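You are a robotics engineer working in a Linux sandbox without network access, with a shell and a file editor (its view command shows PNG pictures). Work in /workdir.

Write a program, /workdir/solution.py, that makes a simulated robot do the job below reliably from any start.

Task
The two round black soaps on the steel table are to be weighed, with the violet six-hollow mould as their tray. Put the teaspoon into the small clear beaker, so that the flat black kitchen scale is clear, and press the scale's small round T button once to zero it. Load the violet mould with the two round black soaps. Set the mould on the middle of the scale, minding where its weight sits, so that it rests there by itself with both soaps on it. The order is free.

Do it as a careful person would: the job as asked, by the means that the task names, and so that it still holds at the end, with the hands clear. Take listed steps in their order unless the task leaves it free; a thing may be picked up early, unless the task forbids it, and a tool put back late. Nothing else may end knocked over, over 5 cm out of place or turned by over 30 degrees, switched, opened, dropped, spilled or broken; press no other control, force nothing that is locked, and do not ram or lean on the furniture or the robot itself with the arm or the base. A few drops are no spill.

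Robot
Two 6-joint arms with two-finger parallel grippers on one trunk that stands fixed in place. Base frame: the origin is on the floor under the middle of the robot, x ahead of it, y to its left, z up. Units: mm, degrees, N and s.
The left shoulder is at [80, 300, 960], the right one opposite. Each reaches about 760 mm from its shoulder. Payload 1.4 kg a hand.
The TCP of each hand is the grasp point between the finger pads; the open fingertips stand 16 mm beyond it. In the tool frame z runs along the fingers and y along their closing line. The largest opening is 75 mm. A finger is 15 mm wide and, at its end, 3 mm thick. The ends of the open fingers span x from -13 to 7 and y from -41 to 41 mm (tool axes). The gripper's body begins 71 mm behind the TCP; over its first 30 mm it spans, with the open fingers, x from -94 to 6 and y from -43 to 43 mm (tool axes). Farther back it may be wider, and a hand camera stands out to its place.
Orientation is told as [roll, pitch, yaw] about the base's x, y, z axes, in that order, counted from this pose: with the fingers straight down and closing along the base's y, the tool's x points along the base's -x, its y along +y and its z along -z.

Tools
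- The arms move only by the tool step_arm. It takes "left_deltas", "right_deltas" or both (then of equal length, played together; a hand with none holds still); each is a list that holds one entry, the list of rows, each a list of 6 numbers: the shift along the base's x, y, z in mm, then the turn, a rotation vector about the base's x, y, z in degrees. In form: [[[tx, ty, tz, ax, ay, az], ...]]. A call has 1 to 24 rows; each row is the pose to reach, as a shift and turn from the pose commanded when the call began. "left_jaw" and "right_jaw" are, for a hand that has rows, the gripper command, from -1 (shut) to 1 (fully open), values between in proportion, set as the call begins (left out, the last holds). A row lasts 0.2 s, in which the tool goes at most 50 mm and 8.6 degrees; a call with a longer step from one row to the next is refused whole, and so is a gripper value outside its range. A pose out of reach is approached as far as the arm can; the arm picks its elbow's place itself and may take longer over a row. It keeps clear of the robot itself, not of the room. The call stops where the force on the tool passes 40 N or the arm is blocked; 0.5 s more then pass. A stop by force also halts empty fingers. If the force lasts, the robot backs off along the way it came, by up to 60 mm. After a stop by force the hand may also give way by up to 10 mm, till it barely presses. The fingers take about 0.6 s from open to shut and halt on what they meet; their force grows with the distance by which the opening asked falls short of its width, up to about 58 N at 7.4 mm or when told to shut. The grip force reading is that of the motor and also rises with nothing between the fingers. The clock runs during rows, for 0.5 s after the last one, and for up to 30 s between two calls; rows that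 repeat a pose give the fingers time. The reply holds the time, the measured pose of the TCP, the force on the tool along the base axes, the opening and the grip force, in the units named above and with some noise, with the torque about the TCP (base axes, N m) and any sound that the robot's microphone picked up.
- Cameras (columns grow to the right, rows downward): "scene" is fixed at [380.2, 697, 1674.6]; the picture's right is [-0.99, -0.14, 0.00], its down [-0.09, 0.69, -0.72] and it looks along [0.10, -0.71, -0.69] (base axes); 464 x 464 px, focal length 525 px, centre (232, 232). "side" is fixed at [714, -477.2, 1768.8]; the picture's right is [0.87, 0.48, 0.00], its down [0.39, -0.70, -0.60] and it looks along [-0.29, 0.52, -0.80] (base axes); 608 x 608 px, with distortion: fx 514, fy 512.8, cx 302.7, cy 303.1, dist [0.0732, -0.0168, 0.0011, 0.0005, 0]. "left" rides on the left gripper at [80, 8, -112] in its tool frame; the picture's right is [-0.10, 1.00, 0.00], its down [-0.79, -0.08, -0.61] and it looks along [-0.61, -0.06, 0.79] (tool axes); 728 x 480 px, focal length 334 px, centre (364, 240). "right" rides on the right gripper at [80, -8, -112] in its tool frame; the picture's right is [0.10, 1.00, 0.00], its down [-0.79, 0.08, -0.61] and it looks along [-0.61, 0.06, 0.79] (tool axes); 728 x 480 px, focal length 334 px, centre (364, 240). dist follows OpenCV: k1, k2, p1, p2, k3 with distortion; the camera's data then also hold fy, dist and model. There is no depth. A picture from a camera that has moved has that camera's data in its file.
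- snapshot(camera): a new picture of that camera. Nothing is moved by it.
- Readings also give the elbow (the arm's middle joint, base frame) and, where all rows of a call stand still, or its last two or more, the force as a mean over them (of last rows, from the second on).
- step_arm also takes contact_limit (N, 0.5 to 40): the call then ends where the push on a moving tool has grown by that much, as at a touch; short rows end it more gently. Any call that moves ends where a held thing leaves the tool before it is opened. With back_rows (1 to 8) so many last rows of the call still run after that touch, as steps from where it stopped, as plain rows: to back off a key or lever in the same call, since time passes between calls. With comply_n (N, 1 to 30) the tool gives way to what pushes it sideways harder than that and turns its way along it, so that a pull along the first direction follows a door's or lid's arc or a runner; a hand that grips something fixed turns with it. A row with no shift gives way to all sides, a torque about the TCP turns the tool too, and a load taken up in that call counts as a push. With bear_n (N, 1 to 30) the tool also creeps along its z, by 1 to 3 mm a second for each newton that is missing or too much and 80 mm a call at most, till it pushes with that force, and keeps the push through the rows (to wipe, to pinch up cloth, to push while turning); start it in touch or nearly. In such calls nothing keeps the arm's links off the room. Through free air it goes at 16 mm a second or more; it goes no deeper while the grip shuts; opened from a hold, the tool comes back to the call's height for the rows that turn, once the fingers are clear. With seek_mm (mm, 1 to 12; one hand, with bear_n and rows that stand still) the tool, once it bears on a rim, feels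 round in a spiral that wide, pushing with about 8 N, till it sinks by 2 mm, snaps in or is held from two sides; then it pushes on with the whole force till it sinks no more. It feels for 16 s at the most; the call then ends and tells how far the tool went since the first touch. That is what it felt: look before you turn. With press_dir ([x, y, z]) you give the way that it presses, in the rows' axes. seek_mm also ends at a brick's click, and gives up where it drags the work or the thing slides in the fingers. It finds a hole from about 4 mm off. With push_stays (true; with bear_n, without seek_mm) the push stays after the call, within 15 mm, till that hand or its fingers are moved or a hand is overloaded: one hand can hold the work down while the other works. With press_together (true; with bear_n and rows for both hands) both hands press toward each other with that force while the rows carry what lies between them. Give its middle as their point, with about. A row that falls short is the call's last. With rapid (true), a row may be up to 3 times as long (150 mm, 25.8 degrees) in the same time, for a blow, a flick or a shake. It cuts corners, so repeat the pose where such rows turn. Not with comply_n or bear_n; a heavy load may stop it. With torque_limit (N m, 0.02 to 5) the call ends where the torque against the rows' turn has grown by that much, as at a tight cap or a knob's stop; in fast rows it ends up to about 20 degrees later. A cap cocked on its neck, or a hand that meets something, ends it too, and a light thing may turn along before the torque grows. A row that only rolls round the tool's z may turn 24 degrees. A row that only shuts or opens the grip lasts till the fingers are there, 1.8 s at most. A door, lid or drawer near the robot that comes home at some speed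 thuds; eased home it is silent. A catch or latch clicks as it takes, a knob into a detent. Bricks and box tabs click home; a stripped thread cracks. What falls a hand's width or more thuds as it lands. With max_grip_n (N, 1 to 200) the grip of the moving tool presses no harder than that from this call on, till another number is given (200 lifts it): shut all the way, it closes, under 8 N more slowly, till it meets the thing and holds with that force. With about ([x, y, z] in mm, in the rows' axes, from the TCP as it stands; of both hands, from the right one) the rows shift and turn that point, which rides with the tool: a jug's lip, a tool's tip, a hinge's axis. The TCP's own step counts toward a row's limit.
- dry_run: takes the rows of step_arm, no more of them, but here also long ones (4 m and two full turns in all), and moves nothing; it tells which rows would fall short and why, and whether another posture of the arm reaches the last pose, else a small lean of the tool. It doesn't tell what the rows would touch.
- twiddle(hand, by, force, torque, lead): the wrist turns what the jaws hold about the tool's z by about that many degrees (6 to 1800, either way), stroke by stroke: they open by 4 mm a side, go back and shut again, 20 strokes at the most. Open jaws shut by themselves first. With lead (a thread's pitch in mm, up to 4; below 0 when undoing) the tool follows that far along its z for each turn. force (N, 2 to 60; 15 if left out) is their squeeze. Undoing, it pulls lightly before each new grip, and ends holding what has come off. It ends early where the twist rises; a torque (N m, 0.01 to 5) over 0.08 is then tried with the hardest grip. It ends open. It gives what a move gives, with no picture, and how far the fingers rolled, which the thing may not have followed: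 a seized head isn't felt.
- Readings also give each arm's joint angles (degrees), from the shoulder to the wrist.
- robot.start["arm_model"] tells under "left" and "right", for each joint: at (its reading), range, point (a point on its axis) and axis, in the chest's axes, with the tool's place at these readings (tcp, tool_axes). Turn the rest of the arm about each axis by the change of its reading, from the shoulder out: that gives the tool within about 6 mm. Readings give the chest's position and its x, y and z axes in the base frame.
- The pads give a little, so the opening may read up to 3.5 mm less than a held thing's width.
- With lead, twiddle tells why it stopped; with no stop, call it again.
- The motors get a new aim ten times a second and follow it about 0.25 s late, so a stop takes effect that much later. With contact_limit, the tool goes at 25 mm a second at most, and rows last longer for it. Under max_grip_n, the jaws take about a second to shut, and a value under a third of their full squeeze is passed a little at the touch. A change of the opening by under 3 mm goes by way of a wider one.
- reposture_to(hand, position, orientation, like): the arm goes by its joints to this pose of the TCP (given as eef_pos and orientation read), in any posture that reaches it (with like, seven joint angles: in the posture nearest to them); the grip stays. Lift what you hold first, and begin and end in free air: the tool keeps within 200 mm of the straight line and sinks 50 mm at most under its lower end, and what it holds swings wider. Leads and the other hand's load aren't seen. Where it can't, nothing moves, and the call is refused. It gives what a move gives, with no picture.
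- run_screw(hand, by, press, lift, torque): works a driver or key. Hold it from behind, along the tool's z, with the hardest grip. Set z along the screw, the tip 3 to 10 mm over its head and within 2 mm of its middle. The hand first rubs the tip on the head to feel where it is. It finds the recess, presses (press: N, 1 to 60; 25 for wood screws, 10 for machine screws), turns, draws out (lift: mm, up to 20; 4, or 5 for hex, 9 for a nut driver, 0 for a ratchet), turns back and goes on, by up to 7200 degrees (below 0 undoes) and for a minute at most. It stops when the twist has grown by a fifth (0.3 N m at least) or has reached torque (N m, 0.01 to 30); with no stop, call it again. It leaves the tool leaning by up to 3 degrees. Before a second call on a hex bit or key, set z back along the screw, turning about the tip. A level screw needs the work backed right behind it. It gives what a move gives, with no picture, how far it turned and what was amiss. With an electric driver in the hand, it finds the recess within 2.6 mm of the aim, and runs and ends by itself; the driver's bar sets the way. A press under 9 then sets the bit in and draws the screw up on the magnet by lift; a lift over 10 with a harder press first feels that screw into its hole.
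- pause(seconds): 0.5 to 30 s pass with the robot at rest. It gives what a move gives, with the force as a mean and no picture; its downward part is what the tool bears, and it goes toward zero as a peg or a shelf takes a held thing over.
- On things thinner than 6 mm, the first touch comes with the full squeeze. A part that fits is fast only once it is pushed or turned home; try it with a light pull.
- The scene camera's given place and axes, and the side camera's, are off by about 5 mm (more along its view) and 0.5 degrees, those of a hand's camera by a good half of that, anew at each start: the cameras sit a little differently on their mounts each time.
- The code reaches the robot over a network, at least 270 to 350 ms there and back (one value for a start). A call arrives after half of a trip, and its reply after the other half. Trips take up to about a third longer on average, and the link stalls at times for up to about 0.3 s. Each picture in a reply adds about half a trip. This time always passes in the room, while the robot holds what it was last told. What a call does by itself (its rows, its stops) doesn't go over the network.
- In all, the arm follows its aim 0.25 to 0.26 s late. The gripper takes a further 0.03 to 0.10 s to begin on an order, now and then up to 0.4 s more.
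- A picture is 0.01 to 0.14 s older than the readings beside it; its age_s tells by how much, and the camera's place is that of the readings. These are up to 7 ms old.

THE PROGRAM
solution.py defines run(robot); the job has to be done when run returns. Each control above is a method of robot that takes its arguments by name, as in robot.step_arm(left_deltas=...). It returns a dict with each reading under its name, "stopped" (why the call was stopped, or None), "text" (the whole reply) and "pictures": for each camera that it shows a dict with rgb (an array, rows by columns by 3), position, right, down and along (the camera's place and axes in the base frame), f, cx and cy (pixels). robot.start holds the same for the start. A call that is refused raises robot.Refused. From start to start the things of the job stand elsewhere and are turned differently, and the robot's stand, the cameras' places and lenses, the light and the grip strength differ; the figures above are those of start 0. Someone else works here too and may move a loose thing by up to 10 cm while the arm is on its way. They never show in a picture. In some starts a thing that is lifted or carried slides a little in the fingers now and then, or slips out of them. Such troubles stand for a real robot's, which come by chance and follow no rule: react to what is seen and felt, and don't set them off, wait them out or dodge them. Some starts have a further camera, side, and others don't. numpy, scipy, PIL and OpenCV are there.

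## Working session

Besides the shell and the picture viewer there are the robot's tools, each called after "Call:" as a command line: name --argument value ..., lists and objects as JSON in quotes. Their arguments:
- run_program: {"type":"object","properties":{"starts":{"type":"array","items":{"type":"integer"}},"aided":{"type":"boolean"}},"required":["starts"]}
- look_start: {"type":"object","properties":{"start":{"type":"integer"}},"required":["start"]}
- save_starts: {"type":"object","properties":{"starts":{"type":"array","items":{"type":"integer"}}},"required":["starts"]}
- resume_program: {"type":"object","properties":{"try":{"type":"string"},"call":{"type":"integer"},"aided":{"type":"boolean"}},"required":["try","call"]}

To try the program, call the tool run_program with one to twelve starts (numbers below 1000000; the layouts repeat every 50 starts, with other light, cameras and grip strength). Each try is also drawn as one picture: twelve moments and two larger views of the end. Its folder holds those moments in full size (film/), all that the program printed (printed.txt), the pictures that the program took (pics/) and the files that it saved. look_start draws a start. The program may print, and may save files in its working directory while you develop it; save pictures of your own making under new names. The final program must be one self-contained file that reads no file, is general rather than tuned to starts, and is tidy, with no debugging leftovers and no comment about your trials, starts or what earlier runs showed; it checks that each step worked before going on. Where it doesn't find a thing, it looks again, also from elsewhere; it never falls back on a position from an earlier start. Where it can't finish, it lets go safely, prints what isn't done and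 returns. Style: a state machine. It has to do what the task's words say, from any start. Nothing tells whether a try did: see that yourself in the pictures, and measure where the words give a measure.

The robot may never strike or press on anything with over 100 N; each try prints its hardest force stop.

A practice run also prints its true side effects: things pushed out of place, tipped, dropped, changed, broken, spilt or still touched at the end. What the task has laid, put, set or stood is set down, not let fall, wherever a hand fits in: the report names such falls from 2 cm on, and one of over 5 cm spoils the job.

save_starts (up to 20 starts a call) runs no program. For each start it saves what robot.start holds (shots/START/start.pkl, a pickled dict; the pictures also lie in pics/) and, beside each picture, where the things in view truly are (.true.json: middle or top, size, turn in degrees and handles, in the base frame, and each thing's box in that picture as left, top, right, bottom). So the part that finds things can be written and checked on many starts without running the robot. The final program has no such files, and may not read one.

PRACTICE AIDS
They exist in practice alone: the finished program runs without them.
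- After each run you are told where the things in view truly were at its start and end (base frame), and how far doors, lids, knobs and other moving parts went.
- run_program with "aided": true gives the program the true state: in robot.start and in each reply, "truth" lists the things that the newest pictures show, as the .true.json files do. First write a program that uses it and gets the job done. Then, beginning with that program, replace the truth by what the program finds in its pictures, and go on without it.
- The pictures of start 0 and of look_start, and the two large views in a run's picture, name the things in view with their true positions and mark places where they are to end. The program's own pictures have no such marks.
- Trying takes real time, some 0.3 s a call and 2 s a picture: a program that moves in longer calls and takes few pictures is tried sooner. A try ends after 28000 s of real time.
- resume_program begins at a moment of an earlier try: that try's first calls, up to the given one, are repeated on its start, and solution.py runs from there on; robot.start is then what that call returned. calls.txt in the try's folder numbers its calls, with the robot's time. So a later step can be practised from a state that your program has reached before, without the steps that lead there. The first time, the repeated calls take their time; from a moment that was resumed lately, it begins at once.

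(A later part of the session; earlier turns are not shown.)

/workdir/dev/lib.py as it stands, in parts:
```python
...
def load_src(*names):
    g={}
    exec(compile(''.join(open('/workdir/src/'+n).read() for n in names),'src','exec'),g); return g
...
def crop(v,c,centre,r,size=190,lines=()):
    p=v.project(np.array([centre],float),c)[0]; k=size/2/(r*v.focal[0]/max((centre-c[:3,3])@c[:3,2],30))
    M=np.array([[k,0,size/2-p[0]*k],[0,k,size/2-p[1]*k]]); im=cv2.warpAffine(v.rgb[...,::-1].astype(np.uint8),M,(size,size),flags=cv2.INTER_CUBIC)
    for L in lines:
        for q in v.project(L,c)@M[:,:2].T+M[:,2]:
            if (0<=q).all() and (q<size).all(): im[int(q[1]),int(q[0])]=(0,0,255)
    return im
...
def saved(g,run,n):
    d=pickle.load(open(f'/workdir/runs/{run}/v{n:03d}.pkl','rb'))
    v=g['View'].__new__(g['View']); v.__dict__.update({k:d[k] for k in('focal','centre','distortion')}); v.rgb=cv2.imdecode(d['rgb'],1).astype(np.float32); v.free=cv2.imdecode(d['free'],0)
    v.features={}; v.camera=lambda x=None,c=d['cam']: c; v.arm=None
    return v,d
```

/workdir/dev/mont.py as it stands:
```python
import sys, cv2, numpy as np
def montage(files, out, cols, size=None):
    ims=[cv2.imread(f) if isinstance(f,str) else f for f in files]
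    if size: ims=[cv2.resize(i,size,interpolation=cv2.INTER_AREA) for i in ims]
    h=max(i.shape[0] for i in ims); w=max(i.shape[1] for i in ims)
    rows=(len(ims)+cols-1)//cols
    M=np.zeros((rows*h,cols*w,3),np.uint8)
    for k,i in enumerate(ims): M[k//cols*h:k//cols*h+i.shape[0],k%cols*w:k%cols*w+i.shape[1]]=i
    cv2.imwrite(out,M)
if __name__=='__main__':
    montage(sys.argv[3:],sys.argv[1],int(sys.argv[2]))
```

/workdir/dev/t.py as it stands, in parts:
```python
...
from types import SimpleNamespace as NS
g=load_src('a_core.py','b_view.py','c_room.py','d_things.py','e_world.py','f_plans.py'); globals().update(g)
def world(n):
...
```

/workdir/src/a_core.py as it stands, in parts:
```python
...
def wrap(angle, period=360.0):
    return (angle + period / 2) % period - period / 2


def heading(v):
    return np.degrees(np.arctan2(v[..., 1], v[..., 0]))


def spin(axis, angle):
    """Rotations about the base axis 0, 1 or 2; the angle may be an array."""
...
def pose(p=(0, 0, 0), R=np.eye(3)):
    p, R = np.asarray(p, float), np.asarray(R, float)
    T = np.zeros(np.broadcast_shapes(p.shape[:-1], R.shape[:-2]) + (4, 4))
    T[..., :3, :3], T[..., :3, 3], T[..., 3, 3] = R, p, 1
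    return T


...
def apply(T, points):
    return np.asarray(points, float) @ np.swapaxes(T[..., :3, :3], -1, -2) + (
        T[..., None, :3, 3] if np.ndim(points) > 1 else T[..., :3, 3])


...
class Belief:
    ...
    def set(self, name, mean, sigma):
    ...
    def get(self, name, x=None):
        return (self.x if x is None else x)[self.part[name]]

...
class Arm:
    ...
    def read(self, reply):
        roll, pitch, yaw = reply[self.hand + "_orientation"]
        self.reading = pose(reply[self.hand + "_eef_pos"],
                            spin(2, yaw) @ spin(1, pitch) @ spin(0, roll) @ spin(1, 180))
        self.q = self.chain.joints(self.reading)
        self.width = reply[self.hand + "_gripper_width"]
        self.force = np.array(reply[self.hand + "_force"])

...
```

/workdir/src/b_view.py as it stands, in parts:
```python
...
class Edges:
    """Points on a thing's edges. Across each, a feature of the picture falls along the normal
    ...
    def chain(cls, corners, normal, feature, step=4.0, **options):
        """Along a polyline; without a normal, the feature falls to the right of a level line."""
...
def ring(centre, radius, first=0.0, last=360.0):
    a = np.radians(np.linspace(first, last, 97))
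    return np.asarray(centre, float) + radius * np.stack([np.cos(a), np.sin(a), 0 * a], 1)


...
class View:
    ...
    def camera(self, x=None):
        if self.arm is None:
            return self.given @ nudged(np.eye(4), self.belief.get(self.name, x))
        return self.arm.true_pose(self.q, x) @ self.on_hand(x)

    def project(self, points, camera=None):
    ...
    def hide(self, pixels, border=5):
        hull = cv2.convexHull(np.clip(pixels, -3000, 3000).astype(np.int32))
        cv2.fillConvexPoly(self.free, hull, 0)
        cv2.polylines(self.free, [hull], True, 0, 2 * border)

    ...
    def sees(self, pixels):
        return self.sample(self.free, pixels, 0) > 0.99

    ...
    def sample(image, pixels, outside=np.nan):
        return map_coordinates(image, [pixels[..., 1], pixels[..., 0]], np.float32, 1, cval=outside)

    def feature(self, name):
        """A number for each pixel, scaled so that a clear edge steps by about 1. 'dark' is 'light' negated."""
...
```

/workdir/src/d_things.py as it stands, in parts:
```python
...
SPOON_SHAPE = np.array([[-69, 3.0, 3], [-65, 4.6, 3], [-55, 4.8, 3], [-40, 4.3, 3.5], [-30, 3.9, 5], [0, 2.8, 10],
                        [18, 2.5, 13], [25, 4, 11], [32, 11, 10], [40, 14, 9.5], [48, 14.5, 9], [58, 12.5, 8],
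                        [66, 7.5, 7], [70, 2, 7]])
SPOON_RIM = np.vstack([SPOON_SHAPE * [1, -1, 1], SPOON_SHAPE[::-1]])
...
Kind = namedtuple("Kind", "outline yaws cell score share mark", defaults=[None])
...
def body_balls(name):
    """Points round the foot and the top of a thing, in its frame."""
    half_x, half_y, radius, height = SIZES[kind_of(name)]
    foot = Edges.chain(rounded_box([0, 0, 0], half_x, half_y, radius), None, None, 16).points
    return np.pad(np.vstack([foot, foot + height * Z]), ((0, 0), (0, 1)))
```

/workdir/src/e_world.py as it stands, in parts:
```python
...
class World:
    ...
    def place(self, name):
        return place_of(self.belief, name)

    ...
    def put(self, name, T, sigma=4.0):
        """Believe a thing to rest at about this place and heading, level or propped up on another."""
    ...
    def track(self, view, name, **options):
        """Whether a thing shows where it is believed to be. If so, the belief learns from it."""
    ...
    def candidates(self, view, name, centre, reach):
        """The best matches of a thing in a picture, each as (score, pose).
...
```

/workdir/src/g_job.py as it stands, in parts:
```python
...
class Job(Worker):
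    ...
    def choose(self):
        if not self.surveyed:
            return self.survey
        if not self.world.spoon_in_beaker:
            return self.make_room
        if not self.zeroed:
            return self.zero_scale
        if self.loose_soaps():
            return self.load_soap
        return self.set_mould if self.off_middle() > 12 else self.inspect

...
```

```bash
cd /workdir; cat dev/lib.py dev/show.py dev/sm.py dev/lg.sh dev/mk.sh; ls runs | tail -60 | tr '\n' ' '; df -h /workdir | tail -1
```

```text
import sys,pickle,json,glob,os,numpy as np,cv2
np.set_printoptions(precision=1,suppress=True,linewidth=170)
def load_src(*names):
    g={}
    exec(compile(''.join(open('/workdir/src/'+n).read() for n in names),'src','exec'),g); return g
def start(n): return pickle.load(open(f'/workdir/shots/{n}/start.pkl','rb'))
def truth(n):
    d={}
    for f in sorted(glob.glob(f'/workdir/shots/{n}/pics/*.true.json')):
        for t in json.load(open(f))['things']:
            L=d.setdefault(t['name'].split()[-1],[])
            if not any(u.get('centre')==t.get('centre') for u in L): L.append(t)
    return d
ALL=[n for n in range(50) if n!=16]
def dataset(g,pattern='/workdir/runs/012_start*/data.pkl'):
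    """yields (n, tag, view, true camera, truth) with cameras calibrated on the true mould"""
    from types import SimpleNamespace as NS
    G=NS(**g); HOL=[(x,y) for x in(-40.5,40.5) for y in(-79,0,79)]
    M=[G.Edges.chain(G.rounded_box([0,0,30],86,125.5,12),None,'violet',5)]+[G.Edges.chain(G.ring([x,y,30],33)[::-1],None,'violet',5) for x,y in HOL]
    for f in sorted(glob.glob(pattern)):
        n=int(f.split('start')[1].split('/')[0]); st,D=pickle.load(open(f,'rb')); T=truth(n%50)
        b=G.Belief(); arms={h:G.Arm(NS(start=st),b,h) for h in G.HANDS}; b.set('table',900,[.01]); b.set('mould',[*T['mould'][0]['centre'][:2],0,0],[.01]*4)
        for h in G.HANDS: G.View(h,st['pictures'][h],b,arms[h]).fit_fingers()
        for cam,tag,r,rd in D:
            for h in G.HANDS: arms[h].read(rd[h])
            if cam in arms: b.fade(cam+' play',.3,G.Arm.PLAY)
            v=G.View(cam,r['pictures'][cam],b,arms.get(cam))
            if cam in arms: v.hide_fingers()
            v.fit_thing('mould',M,coarse=(tag=='first'),reach=None if cam in arms else 12,needed=.45)
            for t in r['truth']:
                k=t['name'].split()[-1]
                if k in('teaspoon','beaker'): T[k]=[t]
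            yield n,cam+' '+tag,v,v.camera(),dict(T)
def crop(v,c,centre,r,size=190,lines=()):
    p=v.project(np.array([centre],float),c)[0]; k=size/2/(r*v.focal[0]/max((centre-c[:3,3])@c[:3,2],30))
    M=np.array([[k,0,size/2-p[0]*k],[0,k,size/2-p[1]*k]]); im=cv2.warpAffine(v.rgb[...,::-1].astype(np.uint8),M,(size,size),flags=cv2.INTER_CUBIC)
    for L in lines:
        for q in v.project(L,c)@M[:,:2].T+M[:,2]:
            if (0<=q).all() and (q<size).all(): im[int(q[1]),int(q[0])]=(0,0,255)
    return im
def cached(g,tags=None):
    for n,tag,d,c,T in pickle.load(open('/tmp/views.pkl','rb')):
        if tags and tag not in tags: continue
        v=g['View'].__new__(g['View']); v.__dict__.update(d); v.rgb=v.rgb.astype(np.float32); v.features={}; v.camera=lambda x=None,c=c: c; v.arm=None
        yield n,tag,v,c,T
def saved(g,run,n):
    d=pickle.load(open(f'/workdir/runs/{run}/v{n:03d}.pkl','rb'))
    v=g['View'].__new__(g['View']); v.__dict__.update({k:d[k] for k in('focal','centre','distortion')}); v.rgb=cv2.imdecode(d['rgb'],1).astype(np.float32); v.free=cv2.imdecode(d['free'],0)
    v.features={}; v.camera=lambda x=None,c=d['cam']: c; v.arm=None
    return v,d
# show.py cols size run:n:thing[:r] ... crops with the believed outline
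from lib import *
from mont import montage
g=load_src('a_core.py','b_view.py','c_room.py','d_things.py')
ims=[]
for a in sys.argv[3:]:
    run,n,name,*r=a.split(':'); run=run.replace('.','_start'); v,d=saved(g,run,int(n)); name=name.replace('_',' '); P=d['places'][name]; c=v.camera()
    v.rgb[v.free==0]*=.75
    L=[g['apply'](P,e.points) for e in g['KINDS'][name.split()[0]].outline(g['apply'](g['inverse'](P),c[:3,3]))]
    im=crop(v,c,P[:3,3]+[0,0,10],float(r[0]) if r else 90,int(sys.argv[2]),L); cv2.putText(im,a,(4,14),0,.45,(0,255,0)); ims.append(im)
montage(ims,'m.png',int(sys.argv[1]))
import sys,glob,re
for d in sorted(glob.glob(f'/workdir/runs/{sys.argv[1]}_start*'),key=lambda s:int(s.split('start')[1])):
    L=open(d+'/log.txt').read().split('\n'); out=[]; last={}
    for l in L:
        if 'PLAN' in l: out.append('P'+re.sub(r'[ ]','',l.split('lean')[1]).replace('skew0',''))
        m=re.search(r'([lr]) jaw 0 -> (\S+)',l)
        if m: out.append(m[1]+m[2])
        if '!!' in l: out.append(re.sub(r".*!! |None |heard: |[\[\]']",'',l)[:50])
        if 'recover' in l: out.append('<'+l.split('recover')[1].strip()[:45]+'>')
        m=re.search(r'held (\w+).* off \[(.*)\] yaw (\S+) (\S+) tilt (\S+) (\S+)',l)
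        if m and m[5]!='None':
            t=abs(float(m[5])-float(m[6])); 
            if t>3.5 and abs(t-last.get(m[1],0))>2.5: out.append(f'{m[1]}~{t:.0f}'); last[m[1]]=t
        if 'Error' in l: out.append(l)
    print(d.split('start')[1],L[-2].split()[0],'s:',' '.join(out)[:int(sys.argv[2]) if len(sys.argv)>2 else 420])
#!/bin/bash
# lg.sh run [from-pattern] [lines]: compact log
f=$(ls -d /workdir/runs/$1*/ | head -1)log.txt
awk -v p="${2:-.}" '$0~p{f=1} f' $f | sed -E 's/^ *([0-9]+)\.[0-9] c[0-9]+ +/\1 /; s/\. +/ /g; s/\[ +/[/g; s/ +/ /g' | awk '/ (ok|NO) /{ $1=""; printf " |%s",$0; next} {printf "\n%s",$0}' | sed -E 's/ [0-9]+\/([0-9]+)=0?/ n\1 /g; s/ err//g' | head -${3:-80} | cut -c1-260
#!/bin/bash
cd /workdir; cat src/[a-g]_*.py $@ > solution.py; python3 -m pyflakes solution.py 2>/dev/null; python3 -c "import solution"
016_start9 017_start4 018_start4 018_start9 019_start4 019_start9 020_start0 020_start1 020_start10 020_start11 020_start12 020_start13 020_start2 020_start3 020_start5 020_start6 020_start7 020_start8 021_start1 021_start12 021_start23 021_start26 021_start30 021_start32 021_start33 021_start41 022_start10 022_start17 022_start2 022_start23 022_start26 022_start3 022_start30 022_start41 022_start44 022_start49 023_start35 023_start39 023_start48 023_start5 024_start10 024_start17 024_start2 024_start23 024_start26 024_start3 024_start30 024_start41 024_start44 024_start49 025_start17 025_start8 026_start54 026_start55 026_start58 026_start70 026_start72 026_start85 026_start89 026_start98 /dev/vda        252G  2.7G   79G   4% /
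```

```bash
cd /workdir/dev; ./mk.sh; cat > d1.py <<'E'
from lib import *
from mont import montage
g=load_src('a_core.py','b_view.py','c_room.py','d_things.py')
def change(v,ref):
    a,b=(np.log(cv2.GaussianBlur(x.rgb,(0,0),0.7)+25) for x in(v,ref))
    d=(a-b).mean(2); return np.abs(d-np.median(d))
ims=[]
for s in (54,55,85,98):
    run=f'026_start{s}'
    for k in (18,22,26,30):
        for j in (0,1):
            try: v,d=saved(g,run,k+j); r,_=saved(g,run,14+j)
            except Exception as e: continue
            t=d['truth'].get('teaspoon')
            if not t or d['camera'] not in('scene','side'): continue
            c=np.array(t[0]['centre']); ch=change(v,r)*(v.free&r.free)
            v.rgb=np.repeat(np.clip(ch*600,0,255)[...,None],3,2)
            im=crop(v,v.camera(),c,130,150); cv2.putText(im,f"{s} {k+j} {c[2]:.0f}",(2,12),0,.4,(0,255,0)); ims.append(im)
montage(ims,'m.png',8)
E
python3 d1.py
```

```text
(no output)
```

View /workdir/dev/m.png

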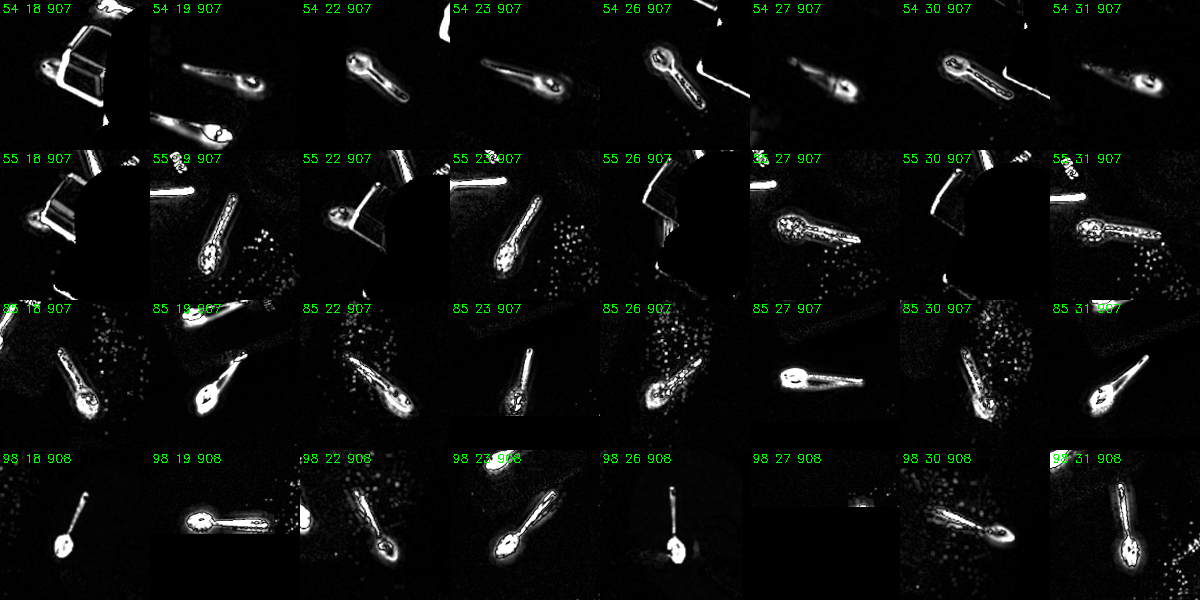

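```bash
cd /workdir/dev; cat >> lib.py <<'E'
def world_of(g,d,views=()):
    w=g['World'].__new__(g['World']); w.belief=g['Belief'](); w.belief.set('table',900,[.01]); w.arms={}; w.known=set(); w.fallen=set(); w.spoon_in_beaker=False; w.spoon_on_steel=False
    for n in g['THINGS']:
        if n in d['places'] and (n in d['known']): w.put(n,d['places'][n],.3)
    for v in views: v.belief=w.belief; v.errors=[]
    return w
E
cat > d2.py <<'E'
from lib import *
import time
g=load_src('a_core.py','b_view.py','c_room.py','d_things.py','e_world.py')
from types import SimpleNamespace as NS
G=NS(**g)
sat,blur,med=map(float,sys.argv[1:4])
def compare(v,ref):
    ch=v.feature('light')-ref.feature('light'); ch=np.abs(ch-np.median(ch))
    ch=np.minimum(ch/sat,1).astype(np.float32)
    if med: ch=cv2.medianBlur(ch,int(med))
    v.free&=ref.free; v.features['new']=cv2.GaussianBlur(ch,(0,0),blur)
OUT=[G.Edges.chain(G.SPOON_RIM[G.SPOON_RIM[:,0]>20]*[1,1,.5],None,'new',3,slack=2.5),G.Edges.chain(G.SPOON_SHAPE[1:8]*[1,0,.5],None,'new',3,ridge=True,weight=2.,slack=2)]
g['KINDS']['spoon']=G.Kind(lambda eye:OUT,np.arange(-180,180,5),float(sys.argv[4]),0.4,0.4)
for s in (54,55,85,98):
    run=f'026_start{s}'
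    for k in (18,22,26,30):
        o=f'{s} {k}'
        for j in (0,1):
            try: v,d=saved(g,run,k+j); r,_=saved(g,run,14+j)
            except Exception as e: continue
            t=d['truth'].get('teaspoon')
            if not t or d['camera'] not in('scene','side'): continue
            t=t[0]; compare(v,r); w=world_of(g,d,[v]); w.known.discard('spoon')
            al=w.allowed; w.allowed=lambda n,p,h: al(n,p,h)&(h!=18)
            C=w.candidates(v,'spoon',*G.WORK_AREA)
            e=[np.linalg.norm(T[:2,3]-t['centre'][:2]) for _,T in C]
            fa=max([sc for (sc,_),x in zip(C,e) if x>45],default=0)
            sc,T=C[0]; o+=f" | {sc:.2f} other {fa:.2f}"
            def err(T): return f"{(T[:2,3]-t['centre'][:2])@G.spin(2,t['yaw'])[:2,:2]} {G.wrap(G.heading(T[:3,0])-t['yaw']):.0f}"
            o+=' '+err(T)
            w.put('spoon',T,10.); ok=w.track(v,'spoon',reach=5); o+=f" {'ok' if ok else 'NO'} {err(w.place('spoon'))}"
        print(o)
E
time python3 d2.py 0.2 1.0 3 2.0
```

```text
54 18 | 0.60 other 0.16 [-10.3  25.4] -6 ok [-15.3  26.6] -6 | 0.53 other 0.40 [-26.6  -6. ] -6 ok [-27.9  -6.1] -4
54 22 | 0.54 other 0.16 [ 7.1 -6.9] 176 ok [ 8.4 -6.1] 175 | 0.49 other 0.49 [-209.8 -300.7] -69 ok [-209.2 -300.1] -71
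54 26 | 0.57 other 0.57 [  86.  -122.8] -169 ok [  84.8 -123.5] -167 | 0.59 other 0.38 [-0.8 -1.2] 1 ok [-2.8 -1.4] 0
54 30 | 0.63 other 0.17 [-12.8   2.6] -7 ok [-14.6   3.8] -5 | 0.50 other 0.50 [ -87.7 -230. ] -47 ok [ -93.2 -229.6] -52
55 18 | 0.54 other 0.12 [28.5  9.3] -25 ok [23.5 11.5] -22 | 0.67 other 0.16 [11.5 -8. ] -5 ok [12.1 -8.2] -5
55 22 | 0.63 other 0.11 [40.1 11.5] -23 ok [26.9 15.4] -24 | 0.74 other 0.15 [12.8 -5.7] -3 ok [12.7 -6.2] -5
55 26 | 0.61 other 0.61 [83.4 44.6] 151 ok [79.7 40.8] 147 | 0.45 other 0.18 [30.2 12.5] 6 ok [26.8 11.1] 6
55 30 | 0.61 other 0.61 [73.1 52.6] 142 ok [69.3 49.4] 138 | 0.54 other 0.16 [12.4  6.8] -8 ok [15.6  9.8] -6
85 18 | 0.56 other 0.30 [11.6 -4.4] 0 ok [12.6 -4.9] -0 | 0.52 other 0.14 [ 2.7 -3.1] 0 ok [6.8 0.3] -5
85 22 | 0.58 other 0.27 [ 1.1 -1.6] 5 ok [-2.5 -2.2] 4 | 0.75 other 0.17 [-1.6 -1.1] 5 ok [ 0.2 -1. ] 5
85 26 | 0.51 other 0.26 [ -6.2 -24.7] 46 ok [-10.9 -30.9] 45 | 0.52 other 0.18 [6.9 4.1] 176 ok [4.4 4.1] 175
85 30 | 0.56 other 0.28 [13.8 -3.9] 2 ok [13.1 -4.7] 2 | 0.56 other 0.21 [0.6 5.4] 7 ok [9.2 7.1] 7
98 18 | 0.88 other 0.36 [-0.2 -5. ] 0 ok [ 0.1 -4.5] -0 | 0.63 other 0.63 [-152.  -108.9] 45 ok [-154.  -110.6] 47
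98 22 | 0.63 other 0.36 [-5.1  0.7] -4 ok [-2.4 -0.6] -6 | 0.69 other 0.17 [7.6 0.6] 6 ok [ 0.7 -0.5] 5
98 26 | 0.83 other 0.37 [-2.9 -0.7] -2 ok [-2.4 -0.6] -3 | 0.63 other 0.63 [-218.8  -79.2] -157 ok [-219.7  -80.1] -158
98 30 | 0.55 other 0.38 [-9.6  2.9] -10 ok [-9.3  2.8] -10 | 0.66 other 0.66 [ 54.6 107.2] -60 ok [ 53.5 108.1] -59
real	1m9.363s
user	1m7.273s
sys	0m2.106s
```

```bash
cd /workdir/dev; cat > d2.py <<'E'
from lib import *
import time
from mont import montage
g=load_src('a_core.py','b_view.py','c_room.py','d_things.py','e_world.py')
from types import SimpleNamespace as NS
G=NS(**g); Z=G.Z
sat,med,grow,band=map(float,sys.argv[1:5])
def change(v,ref,pts):
    ch=v.feature('light')-ref.feature('light'); ch=np.minimum(np.abs(ch-np.median(ch))/sat,1).astype(np.float32)
    if med: ch=cv2.medianBlur(ch,int(med))
    px=v.project(pts); return np.where(v.sees(px)&ref.sees(px),v.sample(ch,px),np.nan)
def search(w,pairs):
    c,r=G.WORK_AREA
    grid=np.stack(np.meshgrid(np.arange(-r[0],r[0],2),np.arange(-r[1],r[1],2),[0],indexing='ij'),-1)[:,:,0]+c
    C=[]
    for v,ref in pairs:
        v.hide(v.project(G.apply(w.place('scale'),G.body_balls('scale')[:,:3])),1)
        C.append(change(v,ref,grid+2*Z))
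    C=np.array(C); C=np.nan_to_num(np.nansum(C,0)/np.maximum(np.isfinite(C).sum(0),1)).astype(np.float32)
    best=[]
    for yaw in range(0,360,4):
        along,across=np.tensordot(G.spin(2,-yaw)[:2,:2],2*np.mgrid[-44:45,-44:45],1)
        out=np.hypot(np.maximum(np.abs(across)-np.interp(along,*G.SPOON_SHAPE.T[:2]),0),np.maximum(np.abs(along)-70,0))
        a,b=(out<grow)*np.where(along<22,1.6,1),(out>grow+3)&(out<grow+3+band)
        S=cv2.filter2D(C,-1,(a/a.sum()-1.5*b/b.sum()).astype(np.float32),borderType=cv2.BORDER_CONSTANT)
        best.append(S)
    best=np.array(best); return grid,best,C
ims=[]
for s in (54,55,85,98):
    run=f'026_start{s}'
    for k in (18,22,26,30):
        o=f'{s} {k}'; P=[]
        for j in (0,1):
            v,d=saved(g,run,k+j); r,_=saved(g,run,14+j); r.camera=v.camera; P.append((v,r))
            if d['truth'].get('teaspoon'): t=d['truth']['teaspoon'][0]
        w=world_of(g,d)
        for pairs in (P,P[:1],P[1:]):
            grid,S,C=search(w,pairs); y,i,j=np.unravel_index(S.argmax(),S.shape); T=G.pose(grid[i,j],G.spin(2,4*y))
            far=np.linalg.norm(grid[...,:2]-t['centre'][:2],axis=-1)>70
            o+=f" | {S.max():.2f} o{S.max(0)[far].max():.2f} {((T[:2,3]-t['centre'][:2])@G.spin(2,t['yaw'])[:2,:2]).round()} {G.wrap(4*y-t['yaw']):.0f}"
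            if pairs is P:
                im=cv2.cvtColor((np.pad(C,50)[i:i+100,j:j+100]*255).astype(np.uint8),8); im=cv2.resize(im,(200,200))
                for TT,col in((T,(0,0,255)),(G.pose(t['centre'],G.spin(2,t['yaw'])),(0,255,0))):
                    cv2.polylines(im,[(G.apply(TT,G.SPOON_RIM)[:,1::-1]-grid[i,j,1::-1]+100).astype(np.int32)],True,col)
                ims.append(im)
        print(o)
montage(ims,'m.png',6)
E
time python3 d2.py 0.25 3 2 8
```

```text
54 18 | 0.25 o0.25 [-187.  -54.] 81 | 0.51 o0.35 [-5. 22.] -11 | 0.33 o0.25 [-3. -0.] 1
54 22 | 0.29 o0.29 [-223. -239.] 93 | 0.47 o0.47 [ -71. -128.] 5 | 0.29 o0.29 [-223. -239.] 93
54 26 | 0.32 o0.27 [-1. -1.] -1 | 0.39 o0.39 [ 190. -156.] -45 | 0.31 o0.21 [-5.  2.] 3
54 30 | 0.26 o0.22 [-3. -1.] -3 | 0.38 o0.34 [-3. -1.] -3 | 0.18 o0.16 [-3. -1.] 1
55 18 | 0.44 o0.20 [14. -8.] -3 | 0.47 o0.26 [24. 10.] -23 | 0.54 o0.19 [14. -8.] -3
55 22 | 0.49 o0.22 [16. -5.] -4 | 0.33 o0.25 [ 37. -37.] 72 | 0.63 o0.24 [13. -6.] -4
55 26 | 0.32 o0.18 [10.  9.] -2 | 0.31 o0.31 [109.  31.] -30 | 0.41 o0.17 [10.  9.] -2
55 30 | 0.51 o0.18 [11.  6.] -7 | 0.36 o0.36 [95. 37.] -39 | 0.48 o0.17 [14.  5.] -7
85 18 | 0.49 o0.21 [ 8. -2.] 1 | 0.48 o0.19 [11. -2.] 1 | 0.52 o0.26 [15.  0.] 5
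85 22 | 0.42 o0.21 [ 8. -4.] 1 | 0.38 o0.21 [12. -6.] -3 | 0.54 o0.28 [ 5. -4.] 1
85 26 | 0.39 o0.17 [7. 4.] -1 | 0.38 o0.22 [4. 5.] -1 | 0.50 o0.24 [9. 1.] -5
85 30 | 0.45 o0.18 [11. -0.] 0 | 0.49 o0.20 [10. -2.] 0 | 0.48 o0.25 [16.  4.] 4
98 18 | 0.55 o0.28 [-0. -5.] -1 | 0.63 o0.35 [-3. -5.] -1 | 0.49 o0.24 [-0. -5.] -1
98 22 | 0.31 o0.16 [-3.  0.] -3 | 0.43 o0.22 [-4.  3.] -3 | 0.45 o0.22 [-6. -3.] 5
98 26 | 0.55 o0.31 [-5.  1.] -3 | 0.57 o0.31 [-5.  1.] -3 | 0.23 o0.23 [-202.  -73.] 21
98 30 | 0.34 o0.18 [-1.  4.] -6 | 0.43 o0.19 [-2.  6.] -6 | 0.40 o0.25 [-3.  1.] -2
real	0m27.895s
user	0m27.105s
sys	0m0.942s
```

View /workdir/dev/m.png

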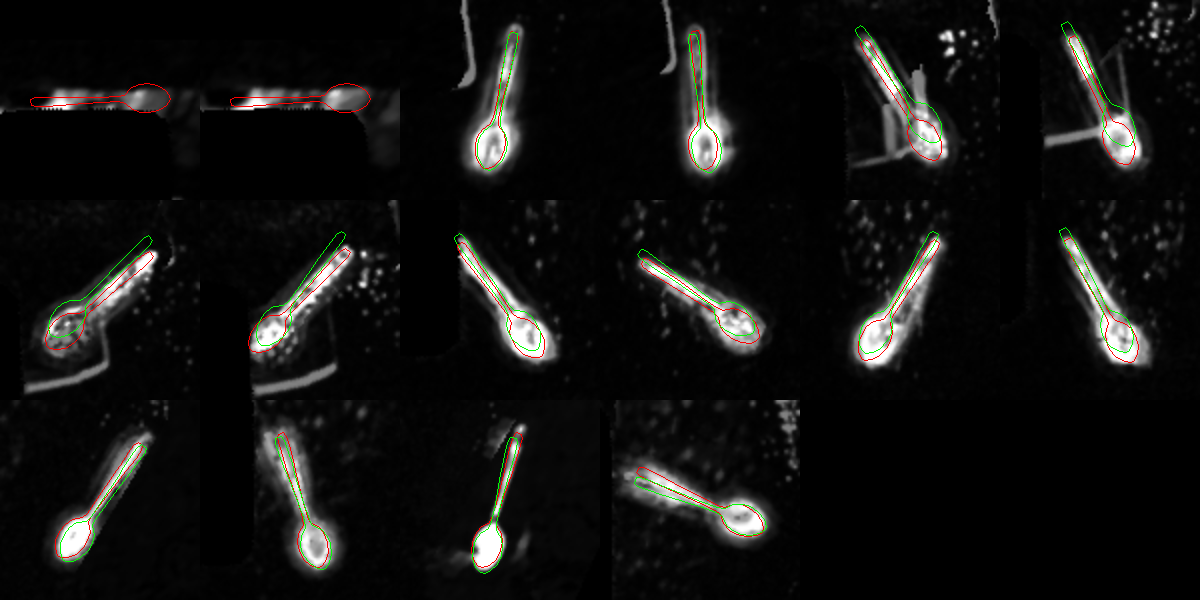

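```bash
cd /workdir/dev; python3 - <<'E'
s=open('d2.py').read()
s=s.replace("C=np.array(C); C=np.nan_to_num(np.nansum(C,0)/np.maximum(np.isfinite(C).sum(0),1)).astype(np.float32)","C=np.array(C); C=((np.nansum(C,0)+0.01*float(sys.argv[5]))/(np.isfinite(C).sum(0)+0.01)).astype(np.float32)")
a=s.index("        a,b=(out<grow)"); b=s.index("        best.append(S)")
s=s[:a]+"""        S=1
        for part in(along>22,along<22):
            a,b=part&(out<grow),part&(out>grow+5)&(out<grow+5+band)
            S=S*np.sqrt(np.maximum(cv2.filter2D(C,-1,(a/a.sum()-1.5*b/b.sum()).astype(np.float32)),0))
"""+s[b:]
open('d2.py','w').write(s)
E
python3 d2.py 0.2 3 2 8 0.3 > /tmp/a.txt & python3 d2.py 0.12 3 3 10 0.4 >/tmp/b.txt; wait; cat /tmp/a.txt; echo; cat /tmp/b.txt
```

```text
54 18 | 0.27 o0.19 [ 2. 17.] -19 | 0.42 o0.26 [ 4. 16.] -19 | 0.33 o0.19 [-3. -0.] 1
54 22 | 0.36 o0.24 [-1. -1.] 1 | 0.47 o0.39 [-3.  1.] -3 | 0.25 o0.24 [-3. -1.] 1
54 26 | 0.39 o0.22 [-1. -1.] -1 | 0.46 o0.38 [-1. -1.] -1 | 0.37 o0.16 [-7.  2.] 3
54 30 | 0.33 o0.17 [-3.  1.] -3 | 0.48 o0.27 [-3.  1.] -3 | 0.22 o0.11 [-3. -1.] 1
55 18 | 0.50 o0.13 [14. -8.] -3 | 0.42 o0.24 [29.  9.] -23 | 0.61 o0.14 [13. -6.] -3
55 22 | 0.56 o0.15 [16. -5.] -4 | 0.29 o0.14 [ 35. -45.] 64 | 0.68 o0.16 [13. -6.] -4
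55 26 | 0.34 o0.18 [10.  9.] -2 | 0.23 o0.23 [100.  36.] 150 | 0.48 o0.17 [13.  9.] -2
55 30 | 0.51 o0.14 [10.  7.] -3 | 0.28 o0.28 [88. 43.] 141 | 0.48 o0.13 [10.  7.] -3
85 18 | 0.54 o0.11 [11. -2.] 1 | 0.52 o0.15 [ 9. -0.] 1 | 0.58 o0.15 [15.  0.] 5
85 22 | 0.51 o0.13 [ 8. -4.] 1 | 0.47 o0.10 [12. -6.] -3 | 0.53 o0.17 [ 1. -4.] 1
85 26 | 0.48 o0.16 [7. 4.] -1 | 0.46 o0.15 [6. 6.] -1 | 0.51 o0.22 [11.  2.] -5
85 30 | 0.55 o0.13 [11. -0.] 0 | 0.58 o0.15 [10. -2.] 0 | 0.56 o0.15 [17.  1.] 0
98 18 | 0.62 o0.21 [-3. -5.] -1 | 0.69 o0.22 [-3. -5.] -1 | 0.47 o0.25 [ 1. -7.] 3
98 22 | 0.39 o0.14 [-1.  1.] -3 | 0.50 o0.19 [-3.  2.] -3 | 0.49 o0.30 [-4. -2.] 5
98 26 | 0.59 o0.18 [-5.  1.] -3 | 0.62 o0.18 [-5.  1.] -3 | 0.30 o0.30 [-265.  -94.] 13
98 30 | 0.43 o0.15 [-1.  4.] -6 | 0.47 o0.12 [-2.  6.] -6 | 0.46 o0.31 [-1.  2.] -2

54 18 | 0.29 o0.29 [-184.  -41.] -99 | 0.43 o0.24 [ 8. 16.] -19 | 0.34 o0.29 [-1.  1.] 1
54 22 | 0.39 o0.32 [-1. -1.] 1 | 0.49 o0.33 [-1. -1.] -3 | 0.32 o0.32 [-225. -235.] -87
54 26 | 0.43 o0.25 [ 1. -1.] -1 | 0.50 o0.37 [-1. -1.] -1 | 0.39 o0.25 [-10.   3.] 7
54 30 | 0.39 o0.16 [-1. -1.] -3 | 0.53 o0.26 [-3.  1.] -3 | 0.32 o0.14 [-2. -5.] -3
55 18 | 0.50 o0.14 [15. -6.] -3 | 0.36 o0.25 [30.  8.] -23 | 0.63 o0.14 [13. -6.] -3
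55 22 | 0.54 o0.16 [16. -5.] -4 | 0.29 o0.15 [ 36. -43.] 64 | 0.63 o0.18 [11. -5.] -4
55 26 | 0.37 o0.18 [13.  7.] -6 | 0.22 o0.22 [96. 38.] 154 | 0.48 o0.17 [12. 11.] -2
55 30 | 0.48 o0.14 [7. 8.] -3 | 0.26 o0.26 [88. 43.] 137 | 0.46 o0.13 [11.  8.] -3
85 18 | 0.55 o0.15 [12. -0.] 1 | 0.53 o0.17 [ 8. -2.] -3 | 0.60 o0.19 [15.  0.] 5
85 22 | 0.56 o0.16 [ 8. -4.] 1 | 0.48 o0.18 [11. -5.] -3 | 0.57 o0.17 [ 1. -4.] 1
85 26 | 0.49 o0.16 [7. 4.] -1 | 0.49 o0.20 [4. 5.] 3 | 0.50 o0.23 [11.  2.] -5
85 30 | 0.58 o0.19 [11. -0.] 0 | 0.60 o0.23 [10. -2.] 0 | 0.60 o0.19 [17.  1.] 0
98 18 | 0.61 o0.22 [-0. -5.] -1 | 0.68 o0.23 [-3. -5.] -1 | 0.43 o0.28 [-1. -8.] 3
98 22 | 0.40 o0.15 [-3.  2.] -3 | 0.51 o0.17 [-5.  1.] -7 | 0.43 o0.31 [-4. -2.] 5
98 26 | 0.56 o0.16 [-7.  0.] -3 | 0.61 o0.19 [-7.  0.] -3 | 0.31 o0.31 [-261.  -91.] 13
98 30 | 0.43 o0.14 [-1.  4.] -6 | 0.44 o0.17 [-4.  5.] -6 | 0.41 o0.30 [-1.  4.] -2
```

```bash
cd /workdir/dev; cat > d3.py <<'E'
from lib import *
import re
from mont import montage
g=load_src('a_core.py','b_view.py','c_room.py','d_things.py','e_world.py')
from types import SimpleNamespace as NS
G=NS(**g); Z=G.Z
def change(v,ref,pts):
    ch=v.feature('light')-ref.feature('light'); ch=np.minimum(np.abs(ch-np.median(ch))/.2,1).astype(np.float32)
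    ch=cv2.medianBlur(ch,3)
    px=v.project(pts); return np.where(v.sees(px)&ref.sees(px),v.sample(ch,px),np.nan)
def stat(pairs,B):
    spots=np.vstack([[0,0,25],G.ring(25*Z,10)[:-1:12]]); blob=np.array([[x,y,z] for x in(-6,0,6) for y in(-6,0,6) for z in(-12,-6,0,6,12)])
    C=np.array([change(v,r,B[:3,3]+spots[:,None]+blob) for v,r in pairs])
    import warnings; warnings.simplefilter('ignore')
    return np.nanmean(C,2).max(1)
ims=[]
for f in sorted(glob.glob('/workdir/runs/02[0-4]_start*/log.txt')):
    run=f.split('/')[-2]; L=open(f).read().split('\n'); pics=[]; st=''
    for l in L:
        m=re.search(r'===== (\w+)',l)
        if m: st=m[1]
        m=re.search(r'pic (\d+) (scene|side)',l)
        if m: pics.append((st,int(m[1]),m[2]))
    def pair(sel):
        return {c:n for s,n,c in sel}
    ref=pair([p for p in pics if p[0]=='survey'][:2]); neg=pair([p for p in pics if p[0]=='survey'][-2:]); pos=pair([p for p in pics if p[0]=='zero_scale'][:2])
    if len(pos)<2 or len(ref)<2: continue
    o=run[1:3]+'.'+run[9:]; Bs=[]
    for P in (neg,pos):
        pairs=[]
        for c in ('scene','side'):
            v,d=saved(g,run,P[c]); r,_=saved(g,run,ref[c]); pairs.append((v,r))
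        if 'beaker' not in d['places']: o+=' -'; continue
        Bs.append(d['places']['beaker'][:3,3]); o+=' '+' '.join(f'{x:.2f}' for x in stat(pairs,d['places']['beaker']))+' |'
    print(o,'moved' if np.linalg.norm(Bs[0]-Bs[-1])>5 else '',end='   ')
E
python3 d3.py | fold -w 200
```

```text
20.0 0.03 0.02 | 0.39 0.87 |    20.10 0.01 0.06 | 0.94 0.64 |    20.11 0.47 0.09 | 0.63 0.64 | moved   20.12 0.13 0.03 | 0.87 0.86 |    20.13 0.02 0.35 | nan 0.79 |    20.2 0.08 0.01 | 0.92 0.92 |    
20.3 0.01 0.08 | 0.99 0.55 |    20.5 0.07 0.35 | 0.70 0.94 |    20.6 0.02 0.27 | 0.49 0.62 |    20.7 0.03 0.16 | 0.27 0.82 |    20.8 0.02 0.04 | 0.28 0.97 |    21.1 0.08 0.02 | 0.93 0.88 |    21.12 0.
04 0.02 | 0.87 0.91 |    21.23 0.03 0.03 | 0.84 0.73 |    21.30 0.02 0.03 | 0.75 0.98 |    21.32 0.02 0.01 | 0.88 0.53 | moved   21.33 0.03 0.01 | nan 0.96 |    21.41 0.02 0.16 | 0.23 0.72 | moved   2
2.17 nan 0.13 | nan 0.62 |    22.23 0.03 0.02 | 0.89 0.65 |    22.26 0.02 0.01 | 0.93 0.53 |    22.3 0.01 0.06 | 0.99 0.56 |    22.30 0.01 0.02 | 0.83 1.00 |    22.41 0.02 0.14 | 0.71 0.74 |    24.10 
0.01 0.02 | 0.62 0.89 |    24.17 nan 0.13 | nan 0.47 |    24.2 0.08 0.01 | 0.80 0.70 |    24.23 0.02 0.02 | 0.85 0.65 |    24.3 0.39 0.36 | 0.94 0.85 | moved   24.30 0.01 0.02 | 0.58 0.95 |    24.41 0
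.02 0.14 | 0.81 0.99 |    24.44 0.02 0.02 | 0.93 0.71 |    24.49 0.03 0.01 | 0.85 0.69 | moved   
```

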